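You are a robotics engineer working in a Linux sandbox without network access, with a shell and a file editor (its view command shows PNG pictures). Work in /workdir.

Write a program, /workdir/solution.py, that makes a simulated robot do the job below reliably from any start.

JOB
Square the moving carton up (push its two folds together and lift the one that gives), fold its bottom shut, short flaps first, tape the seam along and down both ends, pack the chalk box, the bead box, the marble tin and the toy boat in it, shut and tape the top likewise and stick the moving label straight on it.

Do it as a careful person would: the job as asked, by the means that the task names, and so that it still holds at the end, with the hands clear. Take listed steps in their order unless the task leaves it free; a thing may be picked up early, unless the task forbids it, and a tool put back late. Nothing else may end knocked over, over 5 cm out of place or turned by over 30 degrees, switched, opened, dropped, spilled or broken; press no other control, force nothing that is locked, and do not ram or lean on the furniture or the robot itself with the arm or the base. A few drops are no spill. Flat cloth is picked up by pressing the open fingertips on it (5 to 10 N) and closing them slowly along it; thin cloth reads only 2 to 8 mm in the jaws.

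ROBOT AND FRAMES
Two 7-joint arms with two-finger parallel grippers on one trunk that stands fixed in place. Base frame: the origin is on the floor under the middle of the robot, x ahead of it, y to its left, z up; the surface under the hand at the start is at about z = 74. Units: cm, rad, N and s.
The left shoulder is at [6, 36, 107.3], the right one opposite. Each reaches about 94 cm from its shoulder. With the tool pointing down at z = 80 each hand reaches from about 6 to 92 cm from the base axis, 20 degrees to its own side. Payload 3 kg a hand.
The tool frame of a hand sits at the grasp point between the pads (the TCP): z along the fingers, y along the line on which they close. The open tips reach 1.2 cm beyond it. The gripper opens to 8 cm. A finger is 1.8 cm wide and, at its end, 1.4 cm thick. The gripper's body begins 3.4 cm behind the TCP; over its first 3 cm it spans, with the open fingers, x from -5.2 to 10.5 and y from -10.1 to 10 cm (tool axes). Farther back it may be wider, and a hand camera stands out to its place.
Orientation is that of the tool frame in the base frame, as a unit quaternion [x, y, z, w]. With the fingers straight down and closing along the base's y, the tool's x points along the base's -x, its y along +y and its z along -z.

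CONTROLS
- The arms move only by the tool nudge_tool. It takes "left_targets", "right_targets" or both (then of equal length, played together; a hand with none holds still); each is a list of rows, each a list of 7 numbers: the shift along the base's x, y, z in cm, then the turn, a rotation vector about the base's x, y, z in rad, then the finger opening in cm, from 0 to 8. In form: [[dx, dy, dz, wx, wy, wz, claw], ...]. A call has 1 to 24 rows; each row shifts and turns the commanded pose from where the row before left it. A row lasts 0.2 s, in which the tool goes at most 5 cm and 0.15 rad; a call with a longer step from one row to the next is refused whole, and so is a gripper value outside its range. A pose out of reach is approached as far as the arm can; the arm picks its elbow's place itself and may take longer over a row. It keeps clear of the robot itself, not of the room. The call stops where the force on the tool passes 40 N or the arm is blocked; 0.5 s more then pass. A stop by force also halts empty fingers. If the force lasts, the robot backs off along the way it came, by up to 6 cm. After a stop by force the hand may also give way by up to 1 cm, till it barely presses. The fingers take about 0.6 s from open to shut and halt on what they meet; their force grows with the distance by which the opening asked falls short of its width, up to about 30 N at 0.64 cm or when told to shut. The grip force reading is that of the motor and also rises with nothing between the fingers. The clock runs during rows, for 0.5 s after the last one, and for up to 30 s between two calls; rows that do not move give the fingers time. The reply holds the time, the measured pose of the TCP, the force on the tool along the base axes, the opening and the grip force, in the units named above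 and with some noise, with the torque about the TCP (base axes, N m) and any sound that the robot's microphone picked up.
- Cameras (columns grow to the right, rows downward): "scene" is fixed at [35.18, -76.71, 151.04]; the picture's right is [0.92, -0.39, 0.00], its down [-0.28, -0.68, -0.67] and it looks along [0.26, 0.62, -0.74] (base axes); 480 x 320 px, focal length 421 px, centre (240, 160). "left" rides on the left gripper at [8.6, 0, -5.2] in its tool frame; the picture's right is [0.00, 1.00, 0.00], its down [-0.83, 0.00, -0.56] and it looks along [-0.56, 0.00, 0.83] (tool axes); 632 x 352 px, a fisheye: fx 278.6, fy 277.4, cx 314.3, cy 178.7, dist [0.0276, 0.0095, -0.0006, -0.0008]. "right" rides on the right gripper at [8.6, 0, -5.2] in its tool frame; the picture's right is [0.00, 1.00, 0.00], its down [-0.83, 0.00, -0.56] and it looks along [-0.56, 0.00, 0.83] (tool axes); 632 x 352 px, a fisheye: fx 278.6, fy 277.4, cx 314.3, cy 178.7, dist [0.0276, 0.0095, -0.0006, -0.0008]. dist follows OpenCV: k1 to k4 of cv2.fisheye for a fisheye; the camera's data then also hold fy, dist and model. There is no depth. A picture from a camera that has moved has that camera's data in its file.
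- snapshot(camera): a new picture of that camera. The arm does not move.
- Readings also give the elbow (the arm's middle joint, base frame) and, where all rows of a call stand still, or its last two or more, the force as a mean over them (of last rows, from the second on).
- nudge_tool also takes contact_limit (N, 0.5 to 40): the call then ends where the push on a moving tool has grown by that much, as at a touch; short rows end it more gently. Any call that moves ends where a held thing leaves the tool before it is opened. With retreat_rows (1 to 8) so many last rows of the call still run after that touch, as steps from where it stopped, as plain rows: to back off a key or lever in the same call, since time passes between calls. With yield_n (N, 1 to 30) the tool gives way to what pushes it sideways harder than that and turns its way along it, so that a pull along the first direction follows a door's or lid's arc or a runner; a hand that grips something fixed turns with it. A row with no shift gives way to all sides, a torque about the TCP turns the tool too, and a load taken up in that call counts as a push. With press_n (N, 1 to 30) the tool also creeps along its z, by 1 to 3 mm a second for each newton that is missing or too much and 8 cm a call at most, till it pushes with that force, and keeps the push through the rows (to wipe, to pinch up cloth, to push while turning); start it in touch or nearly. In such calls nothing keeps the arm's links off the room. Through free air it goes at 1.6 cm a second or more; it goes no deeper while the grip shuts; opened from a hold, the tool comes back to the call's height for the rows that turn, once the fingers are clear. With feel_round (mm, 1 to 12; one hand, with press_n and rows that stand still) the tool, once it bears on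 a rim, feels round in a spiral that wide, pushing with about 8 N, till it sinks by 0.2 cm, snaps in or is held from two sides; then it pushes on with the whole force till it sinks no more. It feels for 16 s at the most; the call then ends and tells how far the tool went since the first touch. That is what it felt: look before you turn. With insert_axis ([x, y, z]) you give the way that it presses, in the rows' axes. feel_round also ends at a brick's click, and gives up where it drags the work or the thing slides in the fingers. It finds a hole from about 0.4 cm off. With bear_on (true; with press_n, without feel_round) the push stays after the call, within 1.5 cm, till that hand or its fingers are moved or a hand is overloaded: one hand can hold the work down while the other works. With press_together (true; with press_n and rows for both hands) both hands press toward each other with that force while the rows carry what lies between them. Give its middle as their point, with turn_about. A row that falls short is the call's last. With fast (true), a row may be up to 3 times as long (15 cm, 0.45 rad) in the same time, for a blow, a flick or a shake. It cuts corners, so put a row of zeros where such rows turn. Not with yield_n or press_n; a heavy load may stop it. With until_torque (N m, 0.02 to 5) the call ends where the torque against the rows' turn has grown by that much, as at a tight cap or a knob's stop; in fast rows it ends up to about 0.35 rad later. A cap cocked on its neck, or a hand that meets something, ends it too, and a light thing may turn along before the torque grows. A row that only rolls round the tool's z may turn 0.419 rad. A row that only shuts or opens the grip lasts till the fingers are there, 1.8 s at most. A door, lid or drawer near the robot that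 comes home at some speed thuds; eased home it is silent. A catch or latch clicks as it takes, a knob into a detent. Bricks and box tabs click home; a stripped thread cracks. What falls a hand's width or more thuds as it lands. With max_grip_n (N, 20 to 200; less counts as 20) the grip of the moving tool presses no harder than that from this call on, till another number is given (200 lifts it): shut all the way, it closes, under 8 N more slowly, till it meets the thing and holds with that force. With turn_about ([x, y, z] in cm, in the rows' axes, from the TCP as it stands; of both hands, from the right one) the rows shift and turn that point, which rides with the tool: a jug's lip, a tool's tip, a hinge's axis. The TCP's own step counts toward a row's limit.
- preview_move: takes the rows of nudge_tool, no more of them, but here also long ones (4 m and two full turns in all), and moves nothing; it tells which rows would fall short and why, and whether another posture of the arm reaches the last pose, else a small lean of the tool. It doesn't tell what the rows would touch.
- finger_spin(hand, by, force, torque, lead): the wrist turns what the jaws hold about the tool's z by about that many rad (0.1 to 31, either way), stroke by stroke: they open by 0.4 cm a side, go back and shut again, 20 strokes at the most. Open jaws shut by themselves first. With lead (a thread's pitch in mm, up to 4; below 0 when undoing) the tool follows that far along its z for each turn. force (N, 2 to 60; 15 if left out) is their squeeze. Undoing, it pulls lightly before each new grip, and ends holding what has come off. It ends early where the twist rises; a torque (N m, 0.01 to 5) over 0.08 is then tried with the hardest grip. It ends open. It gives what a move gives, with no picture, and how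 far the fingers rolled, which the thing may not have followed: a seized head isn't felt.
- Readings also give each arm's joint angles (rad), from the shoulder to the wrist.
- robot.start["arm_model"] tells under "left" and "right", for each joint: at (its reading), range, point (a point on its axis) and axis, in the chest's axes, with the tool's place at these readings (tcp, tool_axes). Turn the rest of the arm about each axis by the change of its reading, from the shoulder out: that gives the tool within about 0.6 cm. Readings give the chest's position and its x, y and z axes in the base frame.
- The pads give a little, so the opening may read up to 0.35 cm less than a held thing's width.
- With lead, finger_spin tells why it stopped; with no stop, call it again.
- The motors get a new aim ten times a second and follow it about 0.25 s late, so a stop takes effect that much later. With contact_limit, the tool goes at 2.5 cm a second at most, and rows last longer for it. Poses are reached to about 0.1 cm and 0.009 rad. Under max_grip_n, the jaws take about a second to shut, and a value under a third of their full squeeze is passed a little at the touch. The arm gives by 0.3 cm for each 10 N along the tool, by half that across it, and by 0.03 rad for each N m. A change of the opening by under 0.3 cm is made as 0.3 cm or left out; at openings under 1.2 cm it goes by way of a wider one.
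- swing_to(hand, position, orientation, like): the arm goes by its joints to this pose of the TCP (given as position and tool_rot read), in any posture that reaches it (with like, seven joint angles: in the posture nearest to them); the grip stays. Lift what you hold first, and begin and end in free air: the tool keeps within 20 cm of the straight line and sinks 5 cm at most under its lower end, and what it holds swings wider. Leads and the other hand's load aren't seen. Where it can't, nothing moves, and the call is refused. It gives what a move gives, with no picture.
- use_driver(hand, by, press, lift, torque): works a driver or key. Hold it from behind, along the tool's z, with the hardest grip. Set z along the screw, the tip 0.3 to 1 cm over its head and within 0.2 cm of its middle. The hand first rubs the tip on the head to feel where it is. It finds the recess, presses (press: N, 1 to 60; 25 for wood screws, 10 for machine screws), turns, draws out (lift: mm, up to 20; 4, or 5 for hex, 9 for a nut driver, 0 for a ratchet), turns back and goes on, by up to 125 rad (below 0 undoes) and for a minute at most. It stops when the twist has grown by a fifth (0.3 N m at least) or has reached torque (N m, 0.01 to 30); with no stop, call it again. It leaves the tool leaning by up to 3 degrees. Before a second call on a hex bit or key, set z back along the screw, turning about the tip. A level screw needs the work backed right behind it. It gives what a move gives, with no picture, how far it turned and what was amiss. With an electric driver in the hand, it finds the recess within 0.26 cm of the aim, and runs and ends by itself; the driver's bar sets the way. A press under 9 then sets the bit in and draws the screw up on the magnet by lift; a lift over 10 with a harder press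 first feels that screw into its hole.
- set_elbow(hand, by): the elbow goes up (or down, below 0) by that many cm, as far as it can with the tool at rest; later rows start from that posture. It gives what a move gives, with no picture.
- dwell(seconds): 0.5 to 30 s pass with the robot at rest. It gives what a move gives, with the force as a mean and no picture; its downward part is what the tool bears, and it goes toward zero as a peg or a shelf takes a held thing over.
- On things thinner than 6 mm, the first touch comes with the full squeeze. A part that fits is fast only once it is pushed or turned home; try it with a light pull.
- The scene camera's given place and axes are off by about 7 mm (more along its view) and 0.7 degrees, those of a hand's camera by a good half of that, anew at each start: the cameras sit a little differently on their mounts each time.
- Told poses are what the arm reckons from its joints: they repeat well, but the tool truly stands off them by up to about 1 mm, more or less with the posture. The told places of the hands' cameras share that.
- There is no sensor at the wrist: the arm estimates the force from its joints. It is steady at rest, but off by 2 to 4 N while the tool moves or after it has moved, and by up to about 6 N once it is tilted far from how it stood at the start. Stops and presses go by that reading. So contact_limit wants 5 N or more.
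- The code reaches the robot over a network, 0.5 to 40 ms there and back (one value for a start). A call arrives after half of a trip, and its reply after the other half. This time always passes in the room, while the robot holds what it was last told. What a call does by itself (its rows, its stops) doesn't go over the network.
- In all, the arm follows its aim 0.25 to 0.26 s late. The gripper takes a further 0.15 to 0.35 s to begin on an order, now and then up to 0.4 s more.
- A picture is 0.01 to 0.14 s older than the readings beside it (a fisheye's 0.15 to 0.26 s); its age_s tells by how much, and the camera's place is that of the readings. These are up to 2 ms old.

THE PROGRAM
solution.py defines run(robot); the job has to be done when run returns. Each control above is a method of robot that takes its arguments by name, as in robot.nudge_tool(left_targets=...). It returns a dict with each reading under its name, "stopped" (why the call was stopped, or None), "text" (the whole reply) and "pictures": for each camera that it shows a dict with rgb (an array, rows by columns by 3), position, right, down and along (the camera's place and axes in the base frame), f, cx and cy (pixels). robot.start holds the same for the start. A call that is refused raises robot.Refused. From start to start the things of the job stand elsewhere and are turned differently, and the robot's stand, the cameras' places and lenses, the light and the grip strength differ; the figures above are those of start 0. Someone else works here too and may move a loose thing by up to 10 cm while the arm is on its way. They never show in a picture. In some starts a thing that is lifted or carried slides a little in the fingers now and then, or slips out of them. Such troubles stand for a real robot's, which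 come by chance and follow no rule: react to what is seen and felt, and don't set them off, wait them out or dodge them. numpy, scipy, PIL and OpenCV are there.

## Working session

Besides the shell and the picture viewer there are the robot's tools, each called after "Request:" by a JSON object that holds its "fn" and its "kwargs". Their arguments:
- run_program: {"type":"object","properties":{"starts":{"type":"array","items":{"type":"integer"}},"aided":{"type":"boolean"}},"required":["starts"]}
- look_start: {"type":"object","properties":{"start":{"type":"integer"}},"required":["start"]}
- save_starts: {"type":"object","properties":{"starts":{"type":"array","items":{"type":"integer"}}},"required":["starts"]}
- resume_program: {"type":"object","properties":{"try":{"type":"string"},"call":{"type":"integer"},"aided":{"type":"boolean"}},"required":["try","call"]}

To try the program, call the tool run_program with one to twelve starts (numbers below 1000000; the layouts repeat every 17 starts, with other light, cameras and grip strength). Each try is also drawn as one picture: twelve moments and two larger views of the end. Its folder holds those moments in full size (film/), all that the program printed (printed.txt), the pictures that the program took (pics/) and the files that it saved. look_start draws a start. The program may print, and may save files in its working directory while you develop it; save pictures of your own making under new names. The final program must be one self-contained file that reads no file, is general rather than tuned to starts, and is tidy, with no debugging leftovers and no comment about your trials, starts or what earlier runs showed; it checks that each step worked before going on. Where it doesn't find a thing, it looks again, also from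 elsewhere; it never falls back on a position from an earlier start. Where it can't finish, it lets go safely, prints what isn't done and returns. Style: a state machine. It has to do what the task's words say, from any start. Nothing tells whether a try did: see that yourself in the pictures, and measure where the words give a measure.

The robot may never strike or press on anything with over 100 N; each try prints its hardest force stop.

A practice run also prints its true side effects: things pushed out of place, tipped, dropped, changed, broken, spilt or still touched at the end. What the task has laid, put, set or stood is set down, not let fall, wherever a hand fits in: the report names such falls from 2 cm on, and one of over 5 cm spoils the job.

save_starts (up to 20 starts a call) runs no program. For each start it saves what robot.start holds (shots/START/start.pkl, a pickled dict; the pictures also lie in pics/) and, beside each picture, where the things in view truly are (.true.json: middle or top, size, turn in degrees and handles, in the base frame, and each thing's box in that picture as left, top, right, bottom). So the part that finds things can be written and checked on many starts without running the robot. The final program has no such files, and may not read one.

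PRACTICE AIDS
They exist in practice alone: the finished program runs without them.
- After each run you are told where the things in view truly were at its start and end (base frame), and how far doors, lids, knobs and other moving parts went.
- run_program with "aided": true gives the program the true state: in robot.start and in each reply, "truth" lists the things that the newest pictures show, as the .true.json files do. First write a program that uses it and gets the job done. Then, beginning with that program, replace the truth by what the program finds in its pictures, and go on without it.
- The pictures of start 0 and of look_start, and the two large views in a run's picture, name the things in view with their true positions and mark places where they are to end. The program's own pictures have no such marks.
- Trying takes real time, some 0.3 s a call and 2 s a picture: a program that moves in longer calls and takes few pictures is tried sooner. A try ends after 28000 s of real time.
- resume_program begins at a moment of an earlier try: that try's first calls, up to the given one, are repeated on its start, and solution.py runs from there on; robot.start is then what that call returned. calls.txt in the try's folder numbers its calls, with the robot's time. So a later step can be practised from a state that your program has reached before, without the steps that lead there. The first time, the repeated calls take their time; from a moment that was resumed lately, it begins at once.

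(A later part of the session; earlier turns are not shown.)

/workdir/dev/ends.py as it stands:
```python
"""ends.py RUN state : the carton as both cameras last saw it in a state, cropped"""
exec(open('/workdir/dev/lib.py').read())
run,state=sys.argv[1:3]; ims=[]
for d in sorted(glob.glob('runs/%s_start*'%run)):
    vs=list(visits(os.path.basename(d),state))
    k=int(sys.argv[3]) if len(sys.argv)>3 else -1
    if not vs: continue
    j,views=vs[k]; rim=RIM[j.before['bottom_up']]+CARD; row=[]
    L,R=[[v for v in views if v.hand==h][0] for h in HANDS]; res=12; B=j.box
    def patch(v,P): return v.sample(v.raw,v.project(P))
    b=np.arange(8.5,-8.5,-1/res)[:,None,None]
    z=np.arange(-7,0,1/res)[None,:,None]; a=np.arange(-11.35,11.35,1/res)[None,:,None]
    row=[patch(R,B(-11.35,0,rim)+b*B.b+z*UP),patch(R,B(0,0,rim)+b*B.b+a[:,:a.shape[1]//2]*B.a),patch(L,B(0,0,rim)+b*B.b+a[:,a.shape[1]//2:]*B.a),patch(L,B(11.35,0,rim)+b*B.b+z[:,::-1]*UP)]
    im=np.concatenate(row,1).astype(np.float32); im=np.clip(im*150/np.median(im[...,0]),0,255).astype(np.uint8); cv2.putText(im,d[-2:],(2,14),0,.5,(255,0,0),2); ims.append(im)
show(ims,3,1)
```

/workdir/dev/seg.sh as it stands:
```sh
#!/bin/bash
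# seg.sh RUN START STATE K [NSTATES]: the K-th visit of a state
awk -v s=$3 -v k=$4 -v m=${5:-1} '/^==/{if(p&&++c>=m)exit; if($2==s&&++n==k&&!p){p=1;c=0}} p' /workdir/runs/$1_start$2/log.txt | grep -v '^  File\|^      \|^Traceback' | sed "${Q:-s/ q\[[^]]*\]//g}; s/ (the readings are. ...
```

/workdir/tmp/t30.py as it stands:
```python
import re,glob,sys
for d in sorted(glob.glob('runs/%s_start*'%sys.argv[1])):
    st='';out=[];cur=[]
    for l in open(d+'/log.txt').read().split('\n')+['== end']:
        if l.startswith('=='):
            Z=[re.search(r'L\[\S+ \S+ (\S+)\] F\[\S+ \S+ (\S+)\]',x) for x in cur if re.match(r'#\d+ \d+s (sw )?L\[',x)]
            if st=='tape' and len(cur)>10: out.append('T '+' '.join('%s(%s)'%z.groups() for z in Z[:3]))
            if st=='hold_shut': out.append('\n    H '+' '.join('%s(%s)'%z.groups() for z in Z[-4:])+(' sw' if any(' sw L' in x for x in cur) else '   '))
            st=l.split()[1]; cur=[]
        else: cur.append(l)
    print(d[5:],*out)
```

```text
truly, at the start (base frame, cm): moving carton middle [47.8, 3.0, 74.2], turned -80.0 degrees; chalk box middle [63.6, 28.8, 76.4], turned 96.0 degrees; moving carton inside top [43.4, 2.3, 81.8], turned -80.0 degrees; bead box middle [51.7, 48.1, 76.8], turned 96.0 degrees; marble tin middle [53.7, 38.1, 76.8], turned 9.0 degrees; toy boat middle [61.4, 44.3, 77.0], turned 95.0 degrees; moving label middle [59.0, -47.7, 82.6], turned -88.0 degrees; moving carton back wall middle [50.4, -11.7, 75.1], turned to 178.0 degrees (shut 90.0, open 0.0); moving carton back bottom flap middle [41.6, -13.2, 75.1], turned to 0.0 degrees (shut 90.0, open 0.0); moving carton back top flap middle [59.1, -10.2, 75.1], turned to 0.0 degrees (shut 90.0, open 0.0); moving carton left wall middle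 [47.2, 6.5, 74.8], turned to 2.0 degrees (shut 90.0, open 0.0); moving carton front bottom flap middle [39.1, 1.5, 74.2], turned to 0.0 degrees (shut 90.0, open 0.0); moving carton left bottom flap middle [38.8, 5.1, 74.8], turned to 0.0 degrees (shut 90.0, open 0.0); moving carton front top flap middle [56.6, 4.6, 74.2], turned to 0.0 degrees (shut 90.0, open 0.0); moving carton left top flap middle [55.6, 8.0, 74.8], turned to 0.0 degrees (shut 90.0, open 0.0); small yellow play board middle [52.5, 36.6, 74.5], turned 9.0 degrees
truly, at the end (base frame, cm): moving carton middle [64.3, -2.4, 79.2], turned -57.0 degrees; moving label middle [55.2, -9.0, 84.5], turned 33.0 degrees; moving carton left top flap middle [54.1, -0.5, 83.9], turned to 89.7 degrees (shut 90.0, open 0.0); moving carton right top flap middle [61.9, -13.1, 83.9], turned to 89.7 degrees (shut 90.0, open 0.0); moving carton front top flap middle [61.1, -4.4, 84.3], turned to 89.9 degrees (shut 90.0, open 0.0); moving carton back top flap middle [54.9, -9.2, 84.3], turned to 89.9 degrees (shut 90.0, open 0.0); moving carton left wall middle [51.9, 2.6, 79.2], turned to 87.4 degrees (shut 90.0, open 0.0); moving carton right wall middle [64.1, -16.2, 79.2], turned to 87.4 degrees (shut 90.0, open 0.0); moving carton back wall middle [51.7, -11.2, 79.2], turned to 92.6 degrees (shut 90.0, open 0.0); red tape gun middle [51.0, -31.2, 78.0], turned 2.0 degrees; moving carton leaflet middle [82.3, 5.7, 87.3], turned -92.0 degrees; label feeder middle [61.8, -47.6, 78.8], turned -88.0 degrees; small brown play board middle [52.0, -40.1, 74.5], turned -88.0 degrees
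truly, parts that move: moving carton back wall turns from 90 (shut) to 0 (open) degrees: 178 at the start, 74.8 to 178 on the way, 92.6 at the end; moving carton back bottom flap turns from 90 (shut) to 0 (open) degrees: 0 at the start, -27.4 to 90.3 on the way, 90 at the end; moving carton back top flap turns from 90 (shut) to 0 (open) degrees: 0 at the start, -126.2 to 90 on the way, 89.9 at the end; moving carton left wall turns from 90 (shut) to 0 (open) degrees: 2 at the start, 2 to 105.2 on the way, 87.4 at the end; moving carton front bottom flap turns from 90 (shut) to 0 (open) degrees: 0 at the start, -28 to 90.3 on the way, 90 at the end; moving carton left bottom flap turns from 90 (shut) to 0 (open) degrees: 0 at the start, -0.6 to 96.2 on the way, 89.7 at the end; moving carton front top flap turns from 90 (shut) to 0 (open) degrees: 0 at the start, -122.8 to 90 on the way, 89.9 at the end; moving carton left top flap turns from 90 (shut) to 0 (open) degrees: 0 at the start, -121.5 to 91.9 on the way, 89.7 at the end
In take_toy: a move ended early (stopped in row 8 (left hand): the force on the tool changed by as much as was asked; the commanded pose now lies on the row's line, as far along as the tool got)

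start 332: the program ran to its end; ended at 748 s after 560 calls; force stops 0; side effects: none; picture: runs/082_start332/film.png
truly, at the start (base frame, cm): moving carton middle [51.9, -3.7, 74.2], turned -13.0 degrees; chalk box middle [47.4, 18.8, 76.4], turned -3.0 degrees; moving carton inside top [50.9, -8.1, 81.8], turned -13.0 degrees; bead box middle [68.4, 27.4, 76.8], turned -3.0 degrees; marble tin middle [58.2, 27.1, 76.8], turned -90.0 degrees; toy boat middle [63.0, 18.4, 77.0], turned -4.0 degrees; moving label middle [67.0, -53.0, 82.6], turned -89.0 degrees; moving carton left bottom flap middle [46.6, -11.2, 74.8], turned to 0.0 degrees (shut 90.0, open 0.0); moving carton front bottom flap middle [49.9, -12.4, 74.2], turned to 0.0 degrees (shut 90.0, open 0.0); red tape gun middle [59.7, -36.7, 78.0], turned 1.0 degrees; moving carton back bottom flap middle [64.5, -15.8, 75.1], turned to 0.0 degrees (shut 90.0, open 0.0); moving carton left wall middle [48.5, -2.9, 74.8], turned to 2.0 degrees (shut 90.0, open 0.0); moving carton left top flap middle [50.4, 5.3, 74.8], turned to 0.0 degrees (shut 90.0, open 0.0); small yellow play board middle [56.9, 28.5, 74.5], turned -90.0 degrees; moving carton front top flap middle [53.9, 4.9, 74.2], turned to 0.0 degrees (shut 90.0, open 0.0); moving carton back wall middle [66.5, -7.1, 75.1], turned to 178.0 degrees (shut 90.0, open 0.0)
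truly, at the end (base frame, cm): moving carton middle [64.9, -7.5, 79.2], turned -62.0 degrees; moving label middle [55.4, -13.4, 84.5], turned 28.0 degrees; moving carton left top flap middle [54.9, -4.9, 83.9], turned to 89.9 degrees (shut 90.0, open 0.0); moving carton right top flap middle [61.7, -18.0, 83.9], turned to 89.9 degrees (shut 90.0, open 0.0); moving carton back top flap middle [55.0, -13.5, 84.3], turned to 90.0 degrees (shut 90.0, open 0.0); moving carton front top flap middle [61.5, -9.3, 84.3], turned to 90.2 degrees (shut 90.0, open 0.0); moving carton left wall middle [53.0, -1.6, 79.2], turned to 87.4 degrees (shut 90.0, open 0.0); moving carton right wall middle [63.6, -21.3, 79.2], turned to 87.4 degrees (shut 90.0, open 0.0); moving carton back wall middle [51.7, -15.4, 79.2], turned to 92.6 degrees (shut 90.0, open 0.0); red tape gun middle [59.6, -37.1, 78.0], turned 0.0 degrees; small brown play board middle [59.9, -45.3, 74.5], turned -89.0 degrees; label feeder middle [69.6, -53.0, 78.8], turned -89.0 degrees
truly, parts that move: moving carton left bottom flap turns from 90 (shut) to 0 (open) degrees: 0 at the start, -0.3 to 95.9 on the way, 89.7 at the end; moving carton front bottom flap turns from 90 (shut) to 0 (open) degrees: 0 at the start, -28 to 90.1 on the way, 90 at the end; moving carton back bottom flap turns from 90 (shut) to 0 (open) degrees: 0 at the start, -27.4 to 90.3 on the way, 90 at the end; moving carton left wall turns from 90 (shut) to 0 (open) degrees: 2 at the start, 2 to 103.5 on the way, 87.4 at the end; moving carton left top flap turns from 90 (shut) to 0 (open) degrees: 0 at the start, -122.9 to 98.3 on the way, 89.9 at the end; moving carton front top flap turns from 90 (shut) to 0 (open) degrees: 0 at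 the start, -123.4 to 90.3 on the way, 90.2 at the end; moving carton back wall turns from 90 (shut) to 0 (open) degrees: 178 at the start, 76.5 to 178 on the way, 92.6 at the end; moving carton back top flap turns from 90 (shut) to 0 (open) degrees: 0 at the start, -125.5 to 90.2 on the way, 90 at the end
In take_toy: the marble tin is no longer where it was

start 334: the program ran to its end; ended at 724 s after 549 calls; force stops 0; side effects: none; picture: runs/082_start334/film.png
truly, at the start (base frame, cm): moving carton middle [61.1, -1.2, 74.2], turned -90.0 degrees; chalk box middle [52.5, 17.3, 76.4], turned -3.0 degrees; moving carton inside top [56.6, -1.1, 81.8], turned -90.0 degrees; bead box middle [73.5, 26.0, 76.8], turned -3.0 degrees; marble tin middle [63.3, 25.6, 76.8], turned -90.0 degrees; toy boat middle [68.1, 17.0, 77.0], turned -4.0 degrees; moving label middle [68.7, -52.1, 82.6], turned -93.0 degrees; moving carton left bottom flap middle [52.6, 2.4, 74.8], turned to 0.0 degrees (shut 90.0, open 0.0); small yellow play board middle [62.0, 27.0, 74.5], turned -90.0 degrees; moving carton left wall middle [61.1, 2.3, 74.8], turned to 2.0 degrees (shut 90.0, open 0.0); moving carton front bottom flap middle [52.2, -1.1, 74.2], turned to 0.0 degrees (shut 90.0, open 0.0); moving carton back bottom flap middle [52.1, -16.1, 75.1], turned to 0.0 degrees (shut 90.0, open 0.0); moving carton right bottom flap middle [52.5, -19.6, 74.4], turned to -0.0 degrees (shut 90.0, open 0.0); red tape gun middle [62.3, -35.4, 78.0], turned -3.0 degrees; moving carton back wall middle [61.0, -16.2, 75.1], turned to 178.0 degrees (shut 90.0, open 0.0); moving carton right wall middle [61.0, -19.7, 74.4], turned to 2.0 degrees (shut 90.0, open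 0.0)
truly, at the end (base frame, cm): moving carton middle [64.9, -6.4, 79.2], turned -59.0 degrees; moving label middle [55.7, -12.5, 84.8], turned 32.0 degrees; moving carton right top flap middle [62.3, -16.9, 84.1], turned to 89.9 degrees (shut 90.0, open 0.0); moving carton left top flap middle [54.9, -4.2, 84.1], turned to 89.9 degrees (shut 90.0, open 0.0); moving carton back top flap middle [55.5, -12.8, 84.6], turned to 90.2 degrees (shut 90.0, open 0.0); moving carton front top flap middle [61.8, -8.3, 84.4], turned to 90.2 degrees (shut 90.0, open 0.0); moving carton left wall middle [52.7, -1.1, 79.5], turned to 87.5 degrees (shut 90.0, open 0.0); moving carton right wall middle [64.3, -20.2, 79.5], turned to 87.5 degrees (shut 90.0, open 0.0); moving carton back wall middle [52.1, -14.9, 79.7], turned to 92.5 degrees (shut 90.0, open 0.0); red tape gun middle [61.9, -34.9, 78.0], turned -3.0 degrees; small brown play board middle [62.1, -44.0, 74.5], turned -93.0 degrees; label feeder middle [71.3, -52.2, 78.8], turned -93.0 degrees
truly, parts that move: moving carton left bottom flap turns from 90 (shut) to 0 (open) degrees: 0 at the start, -1.1 to 97.3 on the way, 89.6 at the end; moving carton left wall turns from 90 (shut) to 0 (open) degrees: 2 at the start, 2 to 105.4 on the way, 87.5 at the end; moving carton front bottom flap turns from 90 (shut) to 0 (open) degrees: 0 at the start, -27.7 to 88.3 on the way, 88.3 at the end; moving carton back bottom flap turns from 90 (shut) to 0 (open) degrees: 0 at the start, -28.2 to 88.3 on the way, 88.3 at the end; moving carton right bottom flap turns from 90 (shut) to 0 (open) degrees: -0 at the start, -1.5 to 95.8 on the way, 89.6 at the end; moving carton back wall turns from 90 (shut) to 0 (open) degrees: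 178 at the start, 74.6 to 178 on the way, 92.5 at the end; moving carton right wall turns from 90 (shut) to 0 (open) degrees: 2 at the start, 2 to 105.4 on the way, 87.5 at the end; moving carton back top flap turns from 90 (shut) to 0 (open) degrees: 0 at the start, -128.8 to 90.3 on the way, 90.2 at the end
In take_gun: what was held has slipped out

start 337: the program ran to its end; ended at 718 s after 548 calls; force stops 0; side effects: none; picture: runs/082_start337/film.png
truly, at the start (base frame, cm): moving carton middle [60.6, -2.2, 74.2], turned -93.0 degrees; chalk box middle [52.5, 17.3, 76.4], turned -3.0 degrees; moving carton inside top [56.1, -2.0, 81.8], turned -93.0 degrees; bead box middle [73.5, 26.0, 76.8], turned -3.0 degrees; marble tin middle [63.3, 25.6, 76.8], turned -90.0 degrees; toy boat middle [68.1, 17.0, 77.0], turned -4.0 degrees; moving label middle [70.8, -53.3, 82.6], turned -94.0 degrees; moving carton back bottom flap middle [50.8, -16.7, 75.1], turned to 0.0 degrees (shut 90.0, open 0.0); moving carton right bottom flap middle [51.0, -20.2, 74.4], turned to -0.0 degrees (shut 90.0, open 0.0); moving carton back wall middle [59.7, -17.2, 75.1], turned to 178.0 degrees (shut 90.0, open 0.0); moving carton right wall middle [59.5, -20.7, 74.4], turned to 2.0 degrees (shut 90.0, open 0.0); moving carton front bottom flap middle [51.7, -1.7, 74.2], turned to 0.0 degrees (shut 90.0, open 0.0); moving carton back top flap middle [68.6, -17.7, 75.1], turned to 0.0 degrees (shut 90.0, open 0.0); moving carton left bottom flap middle [52.3, 1.8, 74.8], turned to 0.0 degrees (shut 90.0, open 0.0); moving carton left wall middle [60.8, 1.3, 74.8], turned to 2.0 degrees (shut 90.0, open 0.0); red tape gun middle [64.9, -36.5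, 78.0], turned -4.0 degrees
truly, at the end (base frame, cm): moving carton middle [64.3, -7.1, 79.2], turned -61.0 degrees; moving label middle [54.9, -13.0, 84.5], turned 29.0 degrees; moving carton left top flap middle [54.3, -4.7, 83.9], turned to 89.9 degrees (shut 90.0, open 0.0); moving carton right top flap middle [61.2, -17.7, 83.9], turned to 89.9 degrees (shut 90.0, open 0.0); moving carton front top flap middle [60.9, -9.0, 84.3], turned to 90.2 degrees (shut 90.0, open 0.0); moving carton back top flap middle [54.5, -13.3, 84.3], turned to 90.0 degrees (shut 90.0, open 0.0); moving carton right wall middle [63.2, -20.9, 79.2], turned to 87.5 degrees (shut 90.0, open 0.0); moving carton left wall middle [52.2, -1.4, 79.2], turned to 87.5 degrees (shut 90.0, open 0.0); moving carton back wall middle [51.2, -15.2, 79.2], turned to 92.5 degrees (shut 90.0, open 0.0); red tape gun middle [65.0, -36.7, 78.0], turned -5.0 degrees; small brown play board middle [64.6, -45.1, 74.5], turned -94.0 degrees; label feeder middle [73.7, -53.5, 78.8], turned -94.0 degrees
truly, parts that move: moving carton back bottom flap turns from 90 (shut) to 0 (open) degrees: 0 at the start, -27.6 to 90.2 on the way, 89.9 at the end; moving carton right bottom flap turns from 90 (shut) to 0 (open) degrees: -0 at the start, -1.2 to 96.7 on the way, 89.7 at the end; moving carton back wall turns from 90 (shut) to 0 (open) degrees: 178 at the start, 83.8 to 178 on the way, 92.5 at the end; moving carton right wall turns from 90 (shut) to 0 (open) degrees: 2 at the start, 2 to 96.3 on the way, 87.5 at the end; moving carton front bottom flap turns from 90 (shut) to 0 (open) degrees: 0 at the start, -28.3 to 90.1 on the way, 89.9 at the end; moving carton back top flap turns from 90 (shut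) to 0 (open) degrees: 0 at the start, -125.4 to 90.2 on the way, 90 at the end; moving carton left bottom flap turns from 90 (shut) to 0 (open) degrees: 0 at the start, -0.5 to 97.2 on the way, 89.7 at the end; moving carton left wall turns from 90 (shut) to 0 (open) degrees: 2 at the start, 2 to 96.3 on the way, 87.5 at the end

start 339: the program ran to its end; ended at 716 s after 541 calls; force stops 0; side effects: none; picture: runs/082_start339/film.png
truly, at the start (base frame, cm): moving carton middle [56.6, 13.8, 74.2], turned -81.0 degrees; chalk box middle [52.4, 35.1, 76.4], turned -3.0 degrees; moving carton inside top [52.1, 13.1, 81.8], turned -81.0 degrees; bead box middle [73.3, 44.0, 76.8], turned -3.0 degrees; marble tin middle [63.1, 43.5, 76.8], turned -90.0 degrees; toy boat middle [68.0, 35.0, 77.0], turned -4.0 degrees; moving label middle [69.0, -36.6, 82.6], turned -90.0 degrees; moving carton back bottom flap middle [50.1, -2.4, 75.1], turned to 0.0 degrees (shut 90.0, open 0.0); moving carton back wall middle [58.9, -1.0, 75.1], turned to 178.0 degrees (shut 90.0, open 0.0); red tape gun middle [61.8, -20.3, 78.0], turned 0.0 degrees; small yellow play board middle [61.8, 44.9, 74.5], turned -90.0 degrees; moving carton front bottom flap middle [47.8, 12.5, 74.2], turned to 0.0 degrees (shut 90.0, open 0.0); moving carton left bottom flap middle [47.6, 16.0, 74.8], turned to 0.0 degrees (shut 90.0, open 0.0); moving carton back top flap middle [67.6, 0.4, 75.1], turned to 0.0 degrees (shut 90.0, open 0.0); moving carton left wall middle [56.0, 17.3, 74.8], turned to 2.0 degrees (shut 90.0, open 0.0); moving carton left top flap middle [64.4, 18.6, 74.8], turned to 0.0 degrees (shut 90.0, open 0.0)
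truly, at the end (base frame, cm): moving carton middle [63.6, 8.8, 79.2], turned -50.0 degrees; moving label middle [55.5, 1.3, 84.5], turned 40.0 degrees; moving carton right top flap middle [62.7, -2.1, 83.9], turned to 89.9 degrees (shut 90.0, open 0.0); moving carton left top flap middle [53.3, 9.3, 83.9], turned to 89.9 degrees (shut 90.0, open 0.0); moving carton back top flap middle [55.3, 0.8, 84.3], turned to 90.2 degrees (shut 90.0, open 0.0); moving carton front top flap middle [60.7, 6.3, 84.3], turned to 90.2 degrees (shut 90.0, open 0.0); moving carton left wall middle [50.7, 12.1, 79.2], turned to 87.5 degrees (shut 90.0, open 0.0); moving carton right wall middle [65.2, -4.9, 79.2], turned to 87.5 degrees (shut 90.0, open 0.0); moving carton back wall middle [52.4, -1.7, 79.2], turned to 92.5 degrees (shut 90.0, open 0.0); red tape gun middle [61.6, -20.4, 78.0], turned 1.0 degrees; small brown play board middle [62.0, -28.8, 74.5], turned -90.0 degrees; label feeder middle [71.6, -36.6, 78.8], turned -90.0 degrees
truly, parts that move: moving carton back bottom flap turns from 90 (shut) to 0 (open) degrees: 0 at the start, -27.7 to 90.3 on the way, 90 at the end; moving carton back wall turns from 90 (shut) to 0 (open) degrees: 178 at the start, 74.7 to 178 on the way, 92.5 at the end; moving carton front bottom flap turns from 90 (shut) to 0 (open) degrees: 0 at the start, -27.9 to 90.3 on the way, 90 at the end; moving carton left bottom flap turns from 90 (shut) to 0 (open) degrees: 0 at the start, -1.5 to 96.8 on the way, 89.7 at the end; moving carton back top flap turns from 90 (shut) to 0 (open) degrees: 0 at the start, -126.4 to 90.3 on the way, 90.2 at the end; moving carton left wall turns from 90 (shut) to 0 (open) degrees: 2 at the start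, 2 to 105.3 on the way, 87.5 at the end; moving carton left top flap turns from 90 (shut) to 0 (open) degrees: 0 at the start, -122.7 to 94.6 on the way, 89.9 at the end; moving carton front top flap turns from 90 (shut) to 0 (open) degrees: 0 at the start, -124.6 to 90.3 on the way, 90.2 at the end

start 340: the program ran to its end; ended at 728 s after 552 calls; force stops 0; side effects: none; picture: runs/082_start340/film.png
truly, at the start (base frame, cm): moving carton middle [61.4, -2.2, 74.2], turned -95.0 degrees; chalk box middle [51.8, 17.0, 76.4], turned -4.0 degrees; moving carton inside top [56.9, -1.8, 81.8], turned -95.0 degrees; bead box middle [72.9, 25.5, 76.8], turned -4.0 degrees; marble tin middle [62.6, 25.2, 76.8], turned -91.0 degrees; toy boat middle [67.3, 16.5, 77.0], turned -5.0 degrees; moving label middle [68.9, -52.4, 82.6], turned -91.0 degrees; moving carton back wall middle [60.0, -17.2, 75.1], turned to 178.0 degrees (shut 90.0, open 0.0); moving carton right wall middle [59.6, -20.7, 74.4], turned to 2.0 degrees (shut 90.0, open 0.0); moving carton back top flap middle [68.8, -18.0, 75.1], turned to 0.0 degrees (shut 90.0, open 0.0); red tape gun middle [62.2, -35.9, 78.0], turned -1.0 degrees; moving carton back bottom flap middle [51.1, -16.3, 75.1], turned to 0.0 degrees (shut 90.0, open 0.0); moving carton right bottom flap middle [51.2, -19.9, 74.4], turned to -0.0 degrees (shut 90.0, open 0.0); moving carton front top flap middle [70.2, -3.1, 74.2], turned to 0.0 degrees (shut 90.0, open 0.0); small yellow play board middle [61.4, 26.6, 74.5], turned -91.0 degrees; moving carton left wall middle [61.7, 1.3, 74.8], turned to 2.0 degrees (shut 90.0, open 0.0)
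truly, at the end (base frame, cm): moving carton middle [64.6, -7.5, 79.2], turned -60.0 degrees; moving label middle [55.1, -13.2, 84.5], turned 30.0 degrees; moving carton left top flap middle [54.6, -5.1, 83.9], turned to 89.9 degrees (shut 90.0, open 0.0); moving carton right top flap middle [61.6, -18.0, 83.9], turned to 89.9 degrees (shut 90.0, open 0.0); moving carton back top flap middle [54.9, -13.7, 84.3], turned to 89.8 degrees (shut 90.0, open 0.0); moving carton front top flap middle [61.3, -9.4, 84.3], turned to 90.2 degrees (shut 90.0, open 0.0); moving carton left wall middle [52.5, -1.8, 79.2], turned to 87.6 degrees (shut 90.0, open 0.0); moving carton right wall middle [63.6, -21.3, 79.2], turned to 87.6 degrees (shut 90.0, open 0.0); moving carton back wall middle [51.5, -15.6, 79.2], turned to 92.4 degrees (shut 90.0, open 0.0); red tape gun middle [62.0, -35.9, 78.0], turned -2.0 degrees; small brown play board middle [62.2, -44.5, 74.5], turned -91.0 degrees; moving carton leaflet middle [97.1, -12.2, 87.3], turned -85.0 degrees; label feeder middle [71.6, -52.5, 78.8], turned -91.0 degrees
truly, parts that move: moving carton back wall turns from 90 (shut) to 0 (open) degrees: 178 at the start, 73.5 to 178 on the way, 92.4 at the end; moving carton right wall turns from 90 (shut) to 0 (open) degrees: 2 at the start, 2 to 106.5 on the way, 87.6 at the end; moving carton back top flap turns from 90 (shut) to 0 (open) degrees: 0 at the start, -125.8 to 90 on the way, 89.8 at the end; moving carton back bottom flap turns from 90 (shut) to 0 (open) degrees: 0 at the start, -27.5 to 90.3 on the way, 90 at the end; moving carton right bottom flap turns from 90 (shut) to 0 (open) degrees: -0 at the start, -1.1 to 94.1 on the way, 89.7 at the end; moving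 carton front top flap turns from 90 (shut) to 0 (open) degrees: 0 at the start, -123.9 to 90.3 on the way, 90.2 at the end; moving carton left wall turns from 90 (shut) to 0 (open) degrees: 2 at the start, 2 to 106.5 on the way, 87.6 at the end; moving carton left bottom flap turns from 90 (shut) to 0 (open) degrees: 0 at the start, 0 to 95.9 on the way, 89.7 at the end

start 341: the program ran to its end; ended at 705 s after 543 calls; force stops 0; side effects: none; picture: runs/082_start341/film.png
truly, at the start (base frame, cm): moving carton middle [67.8, -7.1, 74.2], turned -84.0 degrees; chalk box middle [78.0, 14.8, 76.4], turned 77.0 degrees; moving carton inside top [63.4, -7.5, 81.8], turned -84.0 degrees; bead box middle [72.9, 36.9, 76.8], turned 77.0 degrees; marble tin middle [71.6, 26.8, 76.8], turned -10.0 degrees; toy boat middle [80.9, 30.1, 77.0], turned 76.0 degrees; moving label middle [80.7, -58.0, 82.6], turned -90.0 degrees; moving carton back bottom flap middle [60.5, -22.9, 75.1], turned to 0.0 degrees (shut 90.0, open 0.0); moving carton back wall middle [69.4, -22.0, 75.1], turned to 178.0 degrees (shut 90.0, open 0.0); moving carton front bottom flap middle [59.0, -8.0, 74.2], turned to 0.0 degrees (shut 90.0, open 0.0); moving carton left bottom flap middle [59.0, -4.5, 74.8], turned to 0.0 degrees (shut 90.0, open 0.0); moving carton left wall middle [67.5, -3.6, 74.8], turned to 2.0 degrees (shut 90.0, open 0.0); moving carton back top flap middle [78.2, -21.1, 75.1], turned to 0.0 degrees (shut 90.0, open 0.0); small yellow play board middle [70.0, 25.7, 74.5], turned -10.0 degrees; moving carton front top flap middle [76.7, -6.2, 74.2], turned to 0.0 degrees (shut 90.0, open 0.0); moving carton left top flap middle [75.9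, -2.7, 74.8], turned to 0.0 degrees (shut 90.0, open 0.0)
truly, at the end (base frame, cm): moving carton middle [70.6, -8.2, 79.3], turned -64.0 degrees; moving label middle [60.8, -13.7, 84.6], turned 26.0 degrees; moving carton left top flap middle [60.7, -5.2, 83.9], turned to 89.7 degrees (shut 90.0, open 0.0); moving carton right top flap middle [66.9, -18.6, 83.9], turned to 89.7 degrees (shut 90.0, open 0.0); moving carton front top flap middle [67.1, -9.9, 84.3], turned to 89.9 degrees (shut 90.0, open 0.0); moving carton back top flap middle [60.5, -13.9, 84.3], turned to 89.5 degrees (shut 90.0, open 0.0); moving carton left wall middle [58.9, -1.8, 79.3], turned to 87.4 degrees (shut 90.0, open 0.0); moving carton right wall middle [68.7, -21.9, 79.3], turned to 87.4 degrees (shut 90.0, open 0.0); moving carton back wall middle [57.1, -15.5, 79.2], turned to 92.6 degrees (shut 90.0, open 0.0); red tape gun middle [73.3, -41.6, 78.0], turned -1.0 degrees; small brown play board middle [73.8, -50.2, 74.5], turned -90.0 degrees; small yellow play board middle [70.0, 25.9, 74.5], turned -9.0 degrees
truly, parts that move: moving carton back bottom flap turns from 90 (shut) to 0 (open) degrees: 0 at the start, -27.1 to 90 on the way, 89.9 at the end; moving carton back wall turns from 90 (shut) to 0 (open) degrees: 178 at the start, 77 to 178 on the way, 92.6 at the end; moving carton front bottom flap turns from 90 (shut) to 0 (open) degrees: 0 at the start, -29.5 to 89.9 on the way, 89.9 at the end; moving carton left bottom flap turns from 90 (shut) to 0 (open) degrees: 0 at the start, -0.8 to 97.6 on the way, 89.7 at the end; moving carton left wall turns from 90 (shut) to 0 (open) degrees: 2 at the start, 2 to 103 on the way, 87.4 at the end; moving carton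 back top flap turns from 90 (shut) to 0 (open) degrees: 0 at the start, -126.7 to 89.6 on the way, 89.5 at the end; moving carton front top flap turns from 90 (shut) to 0 (open) degrees: 0 at the start, -123.7 to 90 on the way, 89.9 at the end; moving carton left top flap turns from 90 (shut) to 0 (open) degrees: 0 at the start, -124.2 to 101.6 on the way, 89.7 at the end
In take_toy: a move ended early (stopped in row 9 (left hand): the force on the tool changed by as much as was asked; the commanded pose now lies on the row's line, as far along as the tool got)

start 342: the program ran to its end; ended at 732 s after 551 calls; force stops 0; side effects: none; picture: runs/082_start342/film.png
truly, at the start (base frame, cm): moving carton middle [48.2, 5.6, 74.2], turned -72.0 degrees; chalk box middle [42.5, 29.0, 76.4], turned -4.0 degrees; moving carton inside top [43.9, 4.2, 81.8], turned -72.0 degrees; bead box middle [63.6, 37.4, 76.8], turned -4.0 degrees; marble tin middle [53.4, 37.1, 76.8], turned -91.0 degrees; toy boat middle [58.1, 28.5, 77.0], turned -5.0 degrees; moving label middle [63.1, -44.9, 82.6], turned -87.0 degrees; moving carton back wall middle [52.8, -8.7, 75.1], turned to 178.0 degrees (shut 90.0, open 0.0); moving carton back bottom flap middle [44.4, -11.4, 75.1], turned to 0.0 degrees (shut 90.0, open 0.0); moving carton right wall middle [53.9, -12.0, 74.4], turned to 2.0 degrees (shut 90.0, open 0.0); moving carton right bottom flap middle [45.8, -14.6, 74.4], turned to -0.0 degrees (shut 90.0, open 0.0); moving carton back top flap middle [61.3, -5.9, 75.1], turned to 0.0 degrees (shut 90.0, open 0.0); moving carton front bottom flap middle [39.7, 2.8, 74.2], turned to 0.0 degrees (shut 90.0, open 0.0); moving carton left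 wall middle [47.1, 8.9, 74.8], turned to 2.0 degrees (shut 90.0, open 0.0); moving carton left bottom flap middle [39.0, 6.3, 74.8], turned to 0.0 degrees (shut 90.0, open 0.0); moving carton front top flap middle [56.6, 8.3, 74.2], turned to 0.0 degrees (shut 90.0, open 0.0)
truly, at the end (base frame, cm): moving carton middle [64.6, -0.3, 79.2], turned -55.0 degrees; moving label middle [55.9, -7.1, 84.6], turned 35.0 degrees; moving carton left top flap middle [54.3, 1.1, 83.9], turned to 89.7 degrees (shut 90.0, open 0.0); moving carton right top flap middle [62.6, -11.1, 83.9], turned to 89.7 degrees (shut 90.0, open 0.0); moving carton front top flap middle [61.4, -2.5, 84.3], turned to 89.5 degrees (shut 90.0, open 0.0); moving carton back top flap middle [55.5, -7.5, 84.4], turned to 89.3 degrees (shut 90.0, open 0.0); moving carton left wall middle [52.0, 4.1, 79.2], turned to 87.4 degrees (shut 90.0, open 0.0); moving carton right wall middle [64.9, -14.1, 79.2], turned to 87.4 degrees (shut 90.0, open 0.0); moving carton back wall middle [52.4, -9.7, 79.2], turned to 92.6 degrees (shut 90.0, open 0.0); red tape gun middle [54.8, -29.1, 78.0], turned 4.0 degrees; small brown play board middle [55.7, -37.5, 74.5], turned -87.0 degrees; label feeder middle [65.7, -44.8, 78.8], turned -87.0 degrees; moving carton leaflet middle [92.0, 5.7, 87.3], turned -98.0 degrees
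truly, parts that move: moving carton back wall turns from 90 (shut) to 0 (open) degrees: 178 at the start, 76.7 to 178 on the way, 92.6 at the end; moving carton back bottom flap turns from 90 (shut) to 0 (open) degrees: 0 at the start, -28 to 90 on the way, 90 at the end; moving carton right wall turns from 90 (shut) to 0 (open) degrees: 2 at the start, 2 to 103.3 on the way, 87.4 at the end; moving carton right bottom flap turns from 90 (shut) to 0 (open) degrees: -0 at the start, -1.4 to 96.8 on the way, 89.7 at the end; moving carton back top flap turns from 90 (shut) to 0 (open) degrees: 0 at the start, -126.4 to 89.4 on the way, 89.3 at the end; moving carton front bottom flap turns from 90 (shut) to 0 (open) degrees: 0 at the start, -27.8 to 90 on the way, 90 at the end; moving carton left wall turns from 90 (shut) to 0 (open) degrees: 2 at the start, 2 to 103.3 on the way, 87.4 at the end; moving carton left bottom flap turns from 90 (shut) to 0 (open) degrees: 0 at the start, -1.1 to 96.9 on the way, 89.7 at the end

start 343: the program ran to its end; ended at 754 s after 562 calls; force stops 0; side effects: none; picture: runs/082_start343/film.png
truly, at the start (base frame, cm): moving carton middle [65.5, 13.1, 74.2], turned -96.0 degrees; chalk box middle [52.5, 32.3, 76.4], turned -3.0 degrees; moving carton inside top [61.1, 13.5, 81.8], turned -96.0 degrees; bead box middle [73.5, 41.0, 76.8], turned -3.0 degrees; marble tin middle [63.3, 40.6, 76.8], turned -90.0 degrees; toy boat middle [68.1, 32.0, 77.0], turned -4.0 degrees; moving label middle [70.0, -37.1, 82.6], turned -92.0 degrees; moving carton back wall middle [64.1, -1.9, 75.1], turned to 178.0 degrees (shut 90.0, open 0.0); moving carton back bottom flap middle [55.2, -1.0, 75.1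], turned to 0.0 degrees (shut 90.0, open 0.0); moving carton back top flap middle [72.9, -2.7, 75.1], turned to 0.0 degrees (shut 90.0, open 0.0); red tape gun middle [63.5, -20.5, 78.0], turned -2.0 degrees; moving carton front bottom flap middle [56.7, 13.9, 74.2], turned to 0.0 degrees (shut 90.0, open 0.0); moving carton left wall middle [65.9, 16.6, 74.8], turned to 2.0 degrees (shut 90.0, open 0.0); moving carton front top flap middle [74.4, 12.2, 74.2], turned to 0.0 degrees (shut 90.0, open 0.0); moving carton left bottom flap middle [57.4, 17.4, 74.8], turned to 0.0 degrees (shut 90.0, open 0.0); moving carton left top flap middle [74.3, 15.7, 74.8], turned to 0.0 degrees (shut 90.0, open 0.0)
truly, at the end (base frame, cm): moving carton middle [64.4, 9.9, 79.2], turned -46.0 degrees; moving label middle [56.8, 2.0, 84.8], turned 45.0 degrees; moving carton right top flap middle [64.2, -0.9, 84.2], turned to 89.8 degrees (shut 90.0, open 0.0); moving carton left top flap middle [54.2, 9.9, 84.1], turned to 89.8 degrees (shut 90.0, open 0.0); moving carton back top flap middle [56.6, 1.6, 84.6], turned to 90.1 degrees (shut 90.0, open 0.0); moving carton front top flap middle [61.8, 7.4, 84.4], turned to 90.1 degrees (shut 90.0, open 0.0); moving carton right wall middle [66.9, -3.7, 79.5], turned to 87.6 degrees (shut 90.0, open 0.0); moving carton left wall middle [51.3, 12.4, 79.5], turned to 87.6 degrees (shut 90.0, open 0.0); moving carton back wall middle [53.8, -1.2, 79.7], turned to 92.4 degrees (shut 90.0, open 0.0); red tape gun middle [63.2, -20.0, 78.0], turned -2.0 degrees; small brown play board middle [63.3, -29.1, 74.5], turned -92.0 degrees; moving carton leaflet middle [93.7, 16.0, 87.3], turned -89.0 degrees; label feeder middle [72.6, -37.2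, 78.8], turned -92.0 degrees
truly, parts that move: moving carton back wall turns from 90 (shut) to 0 (open) degrees: 178 at the start, 85.3 to 178 on the way, 92.4 at the end; moving carton back bottom flap turns from 90 (shut) to 0 (open) degrees: 0 at the start, -29.1 to 88.5 on the way, 88.3 at the end; moving carton back top flap turns from 90 (shut) to 0 (open) degrees: 0 at the start, -129.3 to 90.3 on the way, 90.1 at the end; moving carton front bottom flap turns from 90 (shut) to 0 (open) degrees: 0 at the start, -27 to 88.8 on the way, 88.3 at the end; moving carton left wall turns from 90 (shut) to 0 (open) degrees: 2 at the start, 2 to 94.7 on the way, 87.6 at the end; moving carton front top flap turns from 90 (shut) to 0 (open) degrees: 0 at the start, -126.9 to 90.3 on the way, 90.1 at the end; moving carton left bottom flap turns from 90 (shut) to 0 (open) degrees: 0 at the start, 0 to 96.9 on the way, 89.6 at the end; moving carton left top flap turns from 90 (shut) to 0 (open) degrees: 0 at the start, -125.6 to 105.2 on the way, 89.8 at the end
In take_gun: what was held has slipped out
```

```bash
cd /workdir; cp -r src tmp/src_082; W=200 dev/seg.sh 082 334 take_gun 1 5 | cut -c1-210; python3 tmp/t30.py 082 | tail -30
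```

```text
== take_gun 146 191s
#148 194s R[56.8 -39.0 102.0] F[1.1 1.0 -0.4] o7.0 
   fit [57.1 -36.8 -2.6] 0.92
   fit [49.4 -36.5 177.6] 0.64
   fit [57.1 -36.8 -2.5] 0.85
   gun centre [62.2 -35.3 74.0] -2.5
#151 195s R[57.1 -36.9 102.0] F[0.1 -0.6 0.6] o7.0 
#152 196s R[53.0 -36.6 86.0] F[-1.0 1.4 0.6] o7.0 
   fit [57.1 -36.7 -2.4] 0.87
   fit [49.5 -36.4 177.4] 0.84
   fit [57.1 -36.7 -2.3] 0.79
   gun centre [62.2 -35.3 74.0] -2.3
   T red tape gun {'centre': [62.3, -35.4, 78.0], 'yaw': -3.0, 'tilt': 0, 'handles': [[52.9, -36.7, 78.0]]}
#154 197s R[54.9 -36.6 82.4] F[-0.1 1.5 1.1] o7.0 
#155 200s R[57.1 -36.8 78.0] F[-0.5 0.1 2.5] o7.0 
   confirm tape gun [57.1 -36.7 -2.3]
   fit [57.3 -36.8 -3.3] 0.52
   A bbf=86 bw=93 fbf=86 lbf=90 lw=87 rbf=90 ([51.0, -13.8, 86.6], -58.0, 90) [57.5, -9.7, 91.1]
   T red tape gun {'centre': [62.3, -35.4, 78.0], 'yaw': -3.0, 'tilt': 0, 'handles': [[52.9, -36.7, 78.0]]}
#157 202s R[57.1 -36.8 78.0] F[-1.1 -1.3 3.3] o2.2 
REFUSED nudge_tool what was held has slipped out
!! In take_gun: what was held has slipped out
#158 207s R[54.9 -36.8 104.8] F[1.1 -0.1 1.5] o0.0 
== take_gun 158 207s
#160 208s R[57.1 -36.8 102.0] F[-0.9 -1.9 0.9] o7.0 
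   fit [56.7 -37.4 -2.4] 0.92
   fit [49.0 -37.1 178.0] 0.65
   fit [56.6 -37.4 -2.3] 0.85
   gun centre [61.7 -35.9 74.0] -2.3
#163 209s R[56.7 -37.3 102.0] F[0.7 0.2 0.6] o7.0 
#164 210s R[52.5 -37.2 86.0] F[0.0 0.0 1.0] o7.0 
   fit [56.7 -37.3 -1.6] 0.89
   fit [49.0 -37.1 178.2] 0.86
   fit [56.7 -37.3 -1.7] 0.80
   gun centre [61.7 -35.8 74.0] -1.7
   T red tape gun {'centre': [61.8, -35.9, 78.0], 'yaw': -2.0, 'tilt': 0, 'handles': [[52.4, -37.4, 78.0]]}
#166 212s R[54.5 -37.2 82.4] F[-0.8 0.1 1.2] o7.0 
#167 214s R[56.7 -37.3 78.0] F[0.9 0.3 2.8] o7.0 
   confirm tape gun [56.7 -37.3 -1.7]
   fit [56.9 -37.3 -2.9] 0.52
   A bbf=81 bw=93 fbf=80 lbf=89 lw=87 rbf=90 ([51.0, -13.9, 86.6], -58.0, 90) [57.5, -9.8, 91.1]
   T red tape gun {'centre': [61.8, -35.9, 78.0], 'yaw': -2.0, 'tilt': 0, 'handles': [[52.4, -37.3, 78.0]]}
#169 216s R[56.7 -37.4 78.0] F[-0.6 -2.2 1.6] o2.2 
#170 217s R[56.7 -37.3 81.8] F[-1.0 -0.7 -2.8] o2.2 
#171 218s sw R[56.6 -37.4 91.0] F[0.2 0.8 -1.6] o2.2 
#172 220s sw R[56.7 -37.3 102.0] F[0.2 0.5 -3.2] o2.2 
   fit [0.1 0.1 0.5] 0.45
   fit [0.2 -0.0 -0.9] 0.43
   fit [0.1 0.1 0.9] 0.45
   gun err centre [0.1 -0.1 0.0] handle [0.1 0.0 0.1]
== aim_gun 173 220s
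#174 222s sw R[68.1 -37.2 117.3] F[-0.1 1.0 -0.4] o2.2 
#175 224s sw R[75.4 -37.6 110.3] F[-1.0 1.1 -0.6] o2.2 
   fit [0.2 0.1 0.8] 0.47
   fit [0.2 0.0 0.3] 0.45
   fit [0.2 0.2 1.2] 0.47
   gun err centre [-0.1 0.1 -0.1] handle [-0.2 -0.0 -0.1]
#177 227s R[73.5 -34.6 99.0] F[-2.2 0.1 -2.0] o2.2 
== tape 177 227s
#178 228s R[73.3 -34.4 99.0] F[-2.1 0.6 -0.7] o2.2 
#179 229s R[73.2 -34.2 98.9] F[-1.7 1.5 -1.7] o2.2 
#180 230s R[73.1 -34.1 99.0] F[0.0 -0.1 -1.7] o2.2 
#181 231s R[73.0 -34.0 98.9] F[1.2 -2.6 -1.3] o2.2 heard: rip
#182 232s R[72.9 -33.9 99.0] F[2.5 -4.2 -0.2] o2.2 
#183 234s R[74.0 -35.4 100.8] F[-1.9 0.8 0.3] o2.3 heard: rip
#184 236s sw R[72.7 -33.4 104.9] F[0.5 -1.7 0.0] o2.3 
#185 237s sw R[70.9 -30.6 108.1] F[-0.7 -1.0 1.6] o2.2 
#186 238s sw R[68.8 -27.2 110.9] F[-0.9 0.8 1.0] o2.2 
#187 240s sw R[66.4 -23.5 112.7] F[-1.8 1.1 0.2] o2.2 
#188 241s sw R[63.9 -19.4 113.5] F[-1.9 0.9 -0.6] o2.2 
#189 242s R[63.8 -19.4 113.3] F[-1.6 0.8 2.4] o2.2 
#190 243s R[63.8 -19.4 113.1] F[-2.0 0.6 4.4] o2.2 
#191 244s R[63.8 -19.4 113.0] F[-1.6 0.3 6.9] o2.2 heard: rip
#192 245s R[63.8 -19.5 112.8] F[-1.6 -0.2 10.6] o2.2 
#193 249s R[58.2 -10.4 112.8] F[-0.7 -1.2 8.1] o2.2 heard: rip, rip
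#194 252s L[62.5 2.8 96.2] F[0.4 0.2 -3.9] o6.0 
#195 256s R[49.6 3.1 112.3] F[0.5 -0.1 7.1] o2.2 heard: rip, rip, rip
#196 260s R[40.9 16.9 98.3] F[-1.8 -1.3 -1.8] o2.2 
#197 261s L[60.0 -1.2 94.2] F[-0.3 1.3 -2.8] o6.0 
#198 263s L[60.1 -1.2 93.4] F[-3.0 3.1 14.3] o6.0 
#199 264s R[41.1 16.7 98.2] F[-2.5 0.1 -2.0] o2.2 
#200 265s R[41.2 16.5 98.3] F[-3.3 -0.8 -1.8] o2.2 
#201 266s R[41.4 16.3 98.3] F[-2.7 0.5 -2.4] o2.2 
#202 268s R[41.5 16.1 98.3] F[-2.4 0.5 -1.6] o2.2 
#203 269s R[41.5 16.0 98.3] F[-3.7 2.7 0.0] o2.2 
#204 270s R[41.5 15.8 98.3] F[-5.2 5.2 -0.1] o2.2 heard: rip
#205 271s R[41.6 15.8 97.3] F[-3.4 4.6 0.4] o2.2 heard: rip
#206 272s R[41.6 15.8 96.2] F[-3.9 2.6 -0.7] o2.2 
#207 274s R[41.6 15.6 96.3] F[-5.1 4.3 -1.0] o2.2 
#208 275s R[41.7 15.6 95.3] F[-2.7 5.8 -1.7] o2.2 heard: rip
#209 278s R[47.9 5.8 106.3] F[-1.5 2.3 -0.5] o2.2 heard: snap
#210 280s R[46.1 8.7 106.3] F[-0.2 0.0 0.9] o2.2 
#211 282s L[63.7 17.8 103.2] F[1.7 -0.9 -2.4] o6.0 R[46.1 8.8 118.6] F[-1.1 0.0 -0.5] o2.2 
#212 283s R[57.7 -9.6 120.5] F[-0.2 2.7 -0.5] o2.2 
== return_gun 212 283s
#214 288s R[57.0 -36.6 99.8] F[-1.1 2.0 -2.4] o2.2 
   fit [0.3 0.0 0.0] 0.48
   fit [0.2 0.0 0.4] 0.47
   fit [0.2 0.1 1.3] 0.47
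   gun err centre [0.1 -0.0 -0.0] handle [0.1 -0.1 0.0]
#216 290s R[57.0 -36.6 80.9] F[-0.6 -0.2 -3.8] o2.2 
#217 292s R[56.9 -36.6 78.0] F[0.9 -0.4 -1.0] o2.2 
#218 293s R[56.9 -36.6 78.0] F[0.1 0.6 2.8] o7.0 
#219 294s R[54.2 -36.5 83.3] F[0.4 0.6 2.0] o7.0 
#220 295s sw R[56.8 -36.8 93.0] F[0.7 -1.5 1.2] o7.0 
#221 297s sw R[56.9 -36.7 102.0] F[-0.1 -1.5 0.4] o7.0 
   fit [57.0 -36.4 -3.0] 0.92
   fit [49.3 -36.0 177.4] 0.65
   fit [57.0 -36.4 -2.9] 0.85
   gun centre [62.1 -35.0 74.0] -2.9
   T red tape gun {'centre': [62.2, -35.1, 78.0], 'yaw': -2.0, 'tilt': 0, 'handles': [[52.8, -36.4, 78.0]]}
082_start329 
    H 106.5(0.6) 101.0(1.2) 94.6(2.7) 93.5(10.3)    T 96.4(0.3) 94.5(0.8) 93.3(12.4) 
    H 99.2(-0.5) 93.7(0.3) 87.2(3.8) 86.1(8.9)    T 89.1(0.6) 87.2(1.6) 85.9(9.5)
082_start330 
    H 106.5(0.0) 101.0(0.3) 94.6(4.0) 93.5(10.1)    T 96.5(-0.5) 94.6(-0.1) 93.3(11.3) 
    H 99.2(-0.1) 93.6(0.8) 87.2(4.2) 86.1(8.1)    T 89.2(-0.2) 87.2(-0.1) 86.0(7.7)
082_start332 
    H 106.5(2.1) 101.0(3.4) 94.6(6.8) 93.4(11.7)    T 96.5(3.3) 94.5(3.5) 93.3(15.5) 
    H 99.1(1.6) 93.6(2.1) 87.2(7.3) 86.0(12.3)    T 89.1(2.1) 87.1(3.8) 85.9(12.2)
082_start334 
    H 106.5(-0.4) 101.0(0.3) 94.7(1.8) 93.5(8.6)    T 96.2(-3.9) 94.2(-2.8) 93.4(14.3) 
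    H 99.1(-0.7) 93.7(-1.4) 87.3(2.7) 86.3(10.0)    T 89.2(-1.9) 87.2(-1.8) 86.0(7.2)
082_start337 
    H 106.5(0.7) 101.0(0.6) 94.6(3.6) 93.5(7.9)    T 96.5(-1.7) 94.5(0.0) 93.3(9.6) 
    H 99.2(-0.8) 93.6(0.7) 87.2(3.0) 86.0(7.7)    T 89.2(-0.3) 87.2(-0.3) 86.0(11.2)
082_start339 
    H 106.5(-0.3) 101.1(-1.0) 94.6(1.8) 93.5(11.1)    T 96.5(-1.0) 94.5(0.3) 93.4(12.8) 
    H 99.2(0.6) 93.7(1.4) 87.2(3.0) 86.1(8.8)    T 89.2(-0.8) 87.2(0.6) 86.0(11.0)
082_start340 
    H 106.5(-0.6) 101.0(-1.6) 94.6(3.4) 93.4(8.8)    T 96.4(-0.8) 94.4(0.6) 93.4(11.9) 
    H 99.2(-0.8) 93.6(0.4) 87.2(1.8) 86.1(7.3)    T 89.2(0.5) 87.1(1.2) 86.0(10.2)
082_start341 
    H 106.5(0.4) 101.0(0.3) 94.7(2.9) 93.6(9.5)    T 96.5(0.8) 94.5(-0.1) 93.4(10.1) 
    H 99.3(0.8) 93.7(-0.3) 87.3(3.6) 86.2(7.6)    T 89.2(-0.4) 87.3(0.8) 86.0(8.4)
082_start342 
    H 106.5(0.7) 101.0(0.7) 94.6(5.6) 93.5(9.8)    T 96.5(0.0) 94.5(2.4) 93.4(12.2) 
    H 99.2(0.4) 93.7(0.8) 87.2(4.6) 86.1(8.0)    T 89.2(-0.1) 87.1(0.0) 86.0(10.1)
082_start343 
    H 106.6(-0.8) 101.1(1.0) 94.7(1.2) 93.4(10.9)    T 96.1(-0.1) 94.2(-0.5) 93.4(19.2) 
    H 99.2(-1.1) 93.8(-0.2) 87.4(3.5) 86.3(12.3)    T 89.2(-0.2) 87.2(-0.1) 86.0(10.0)
```

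```bash
cd /workdir; python3 dev/ends.py 082 check_seam 1; cp tmp/m.png tmp/m1.png; python3 dev/ends.py 082 check_label; cp tmp/m.png tmp/m2.png
```

```text
(no output)
```

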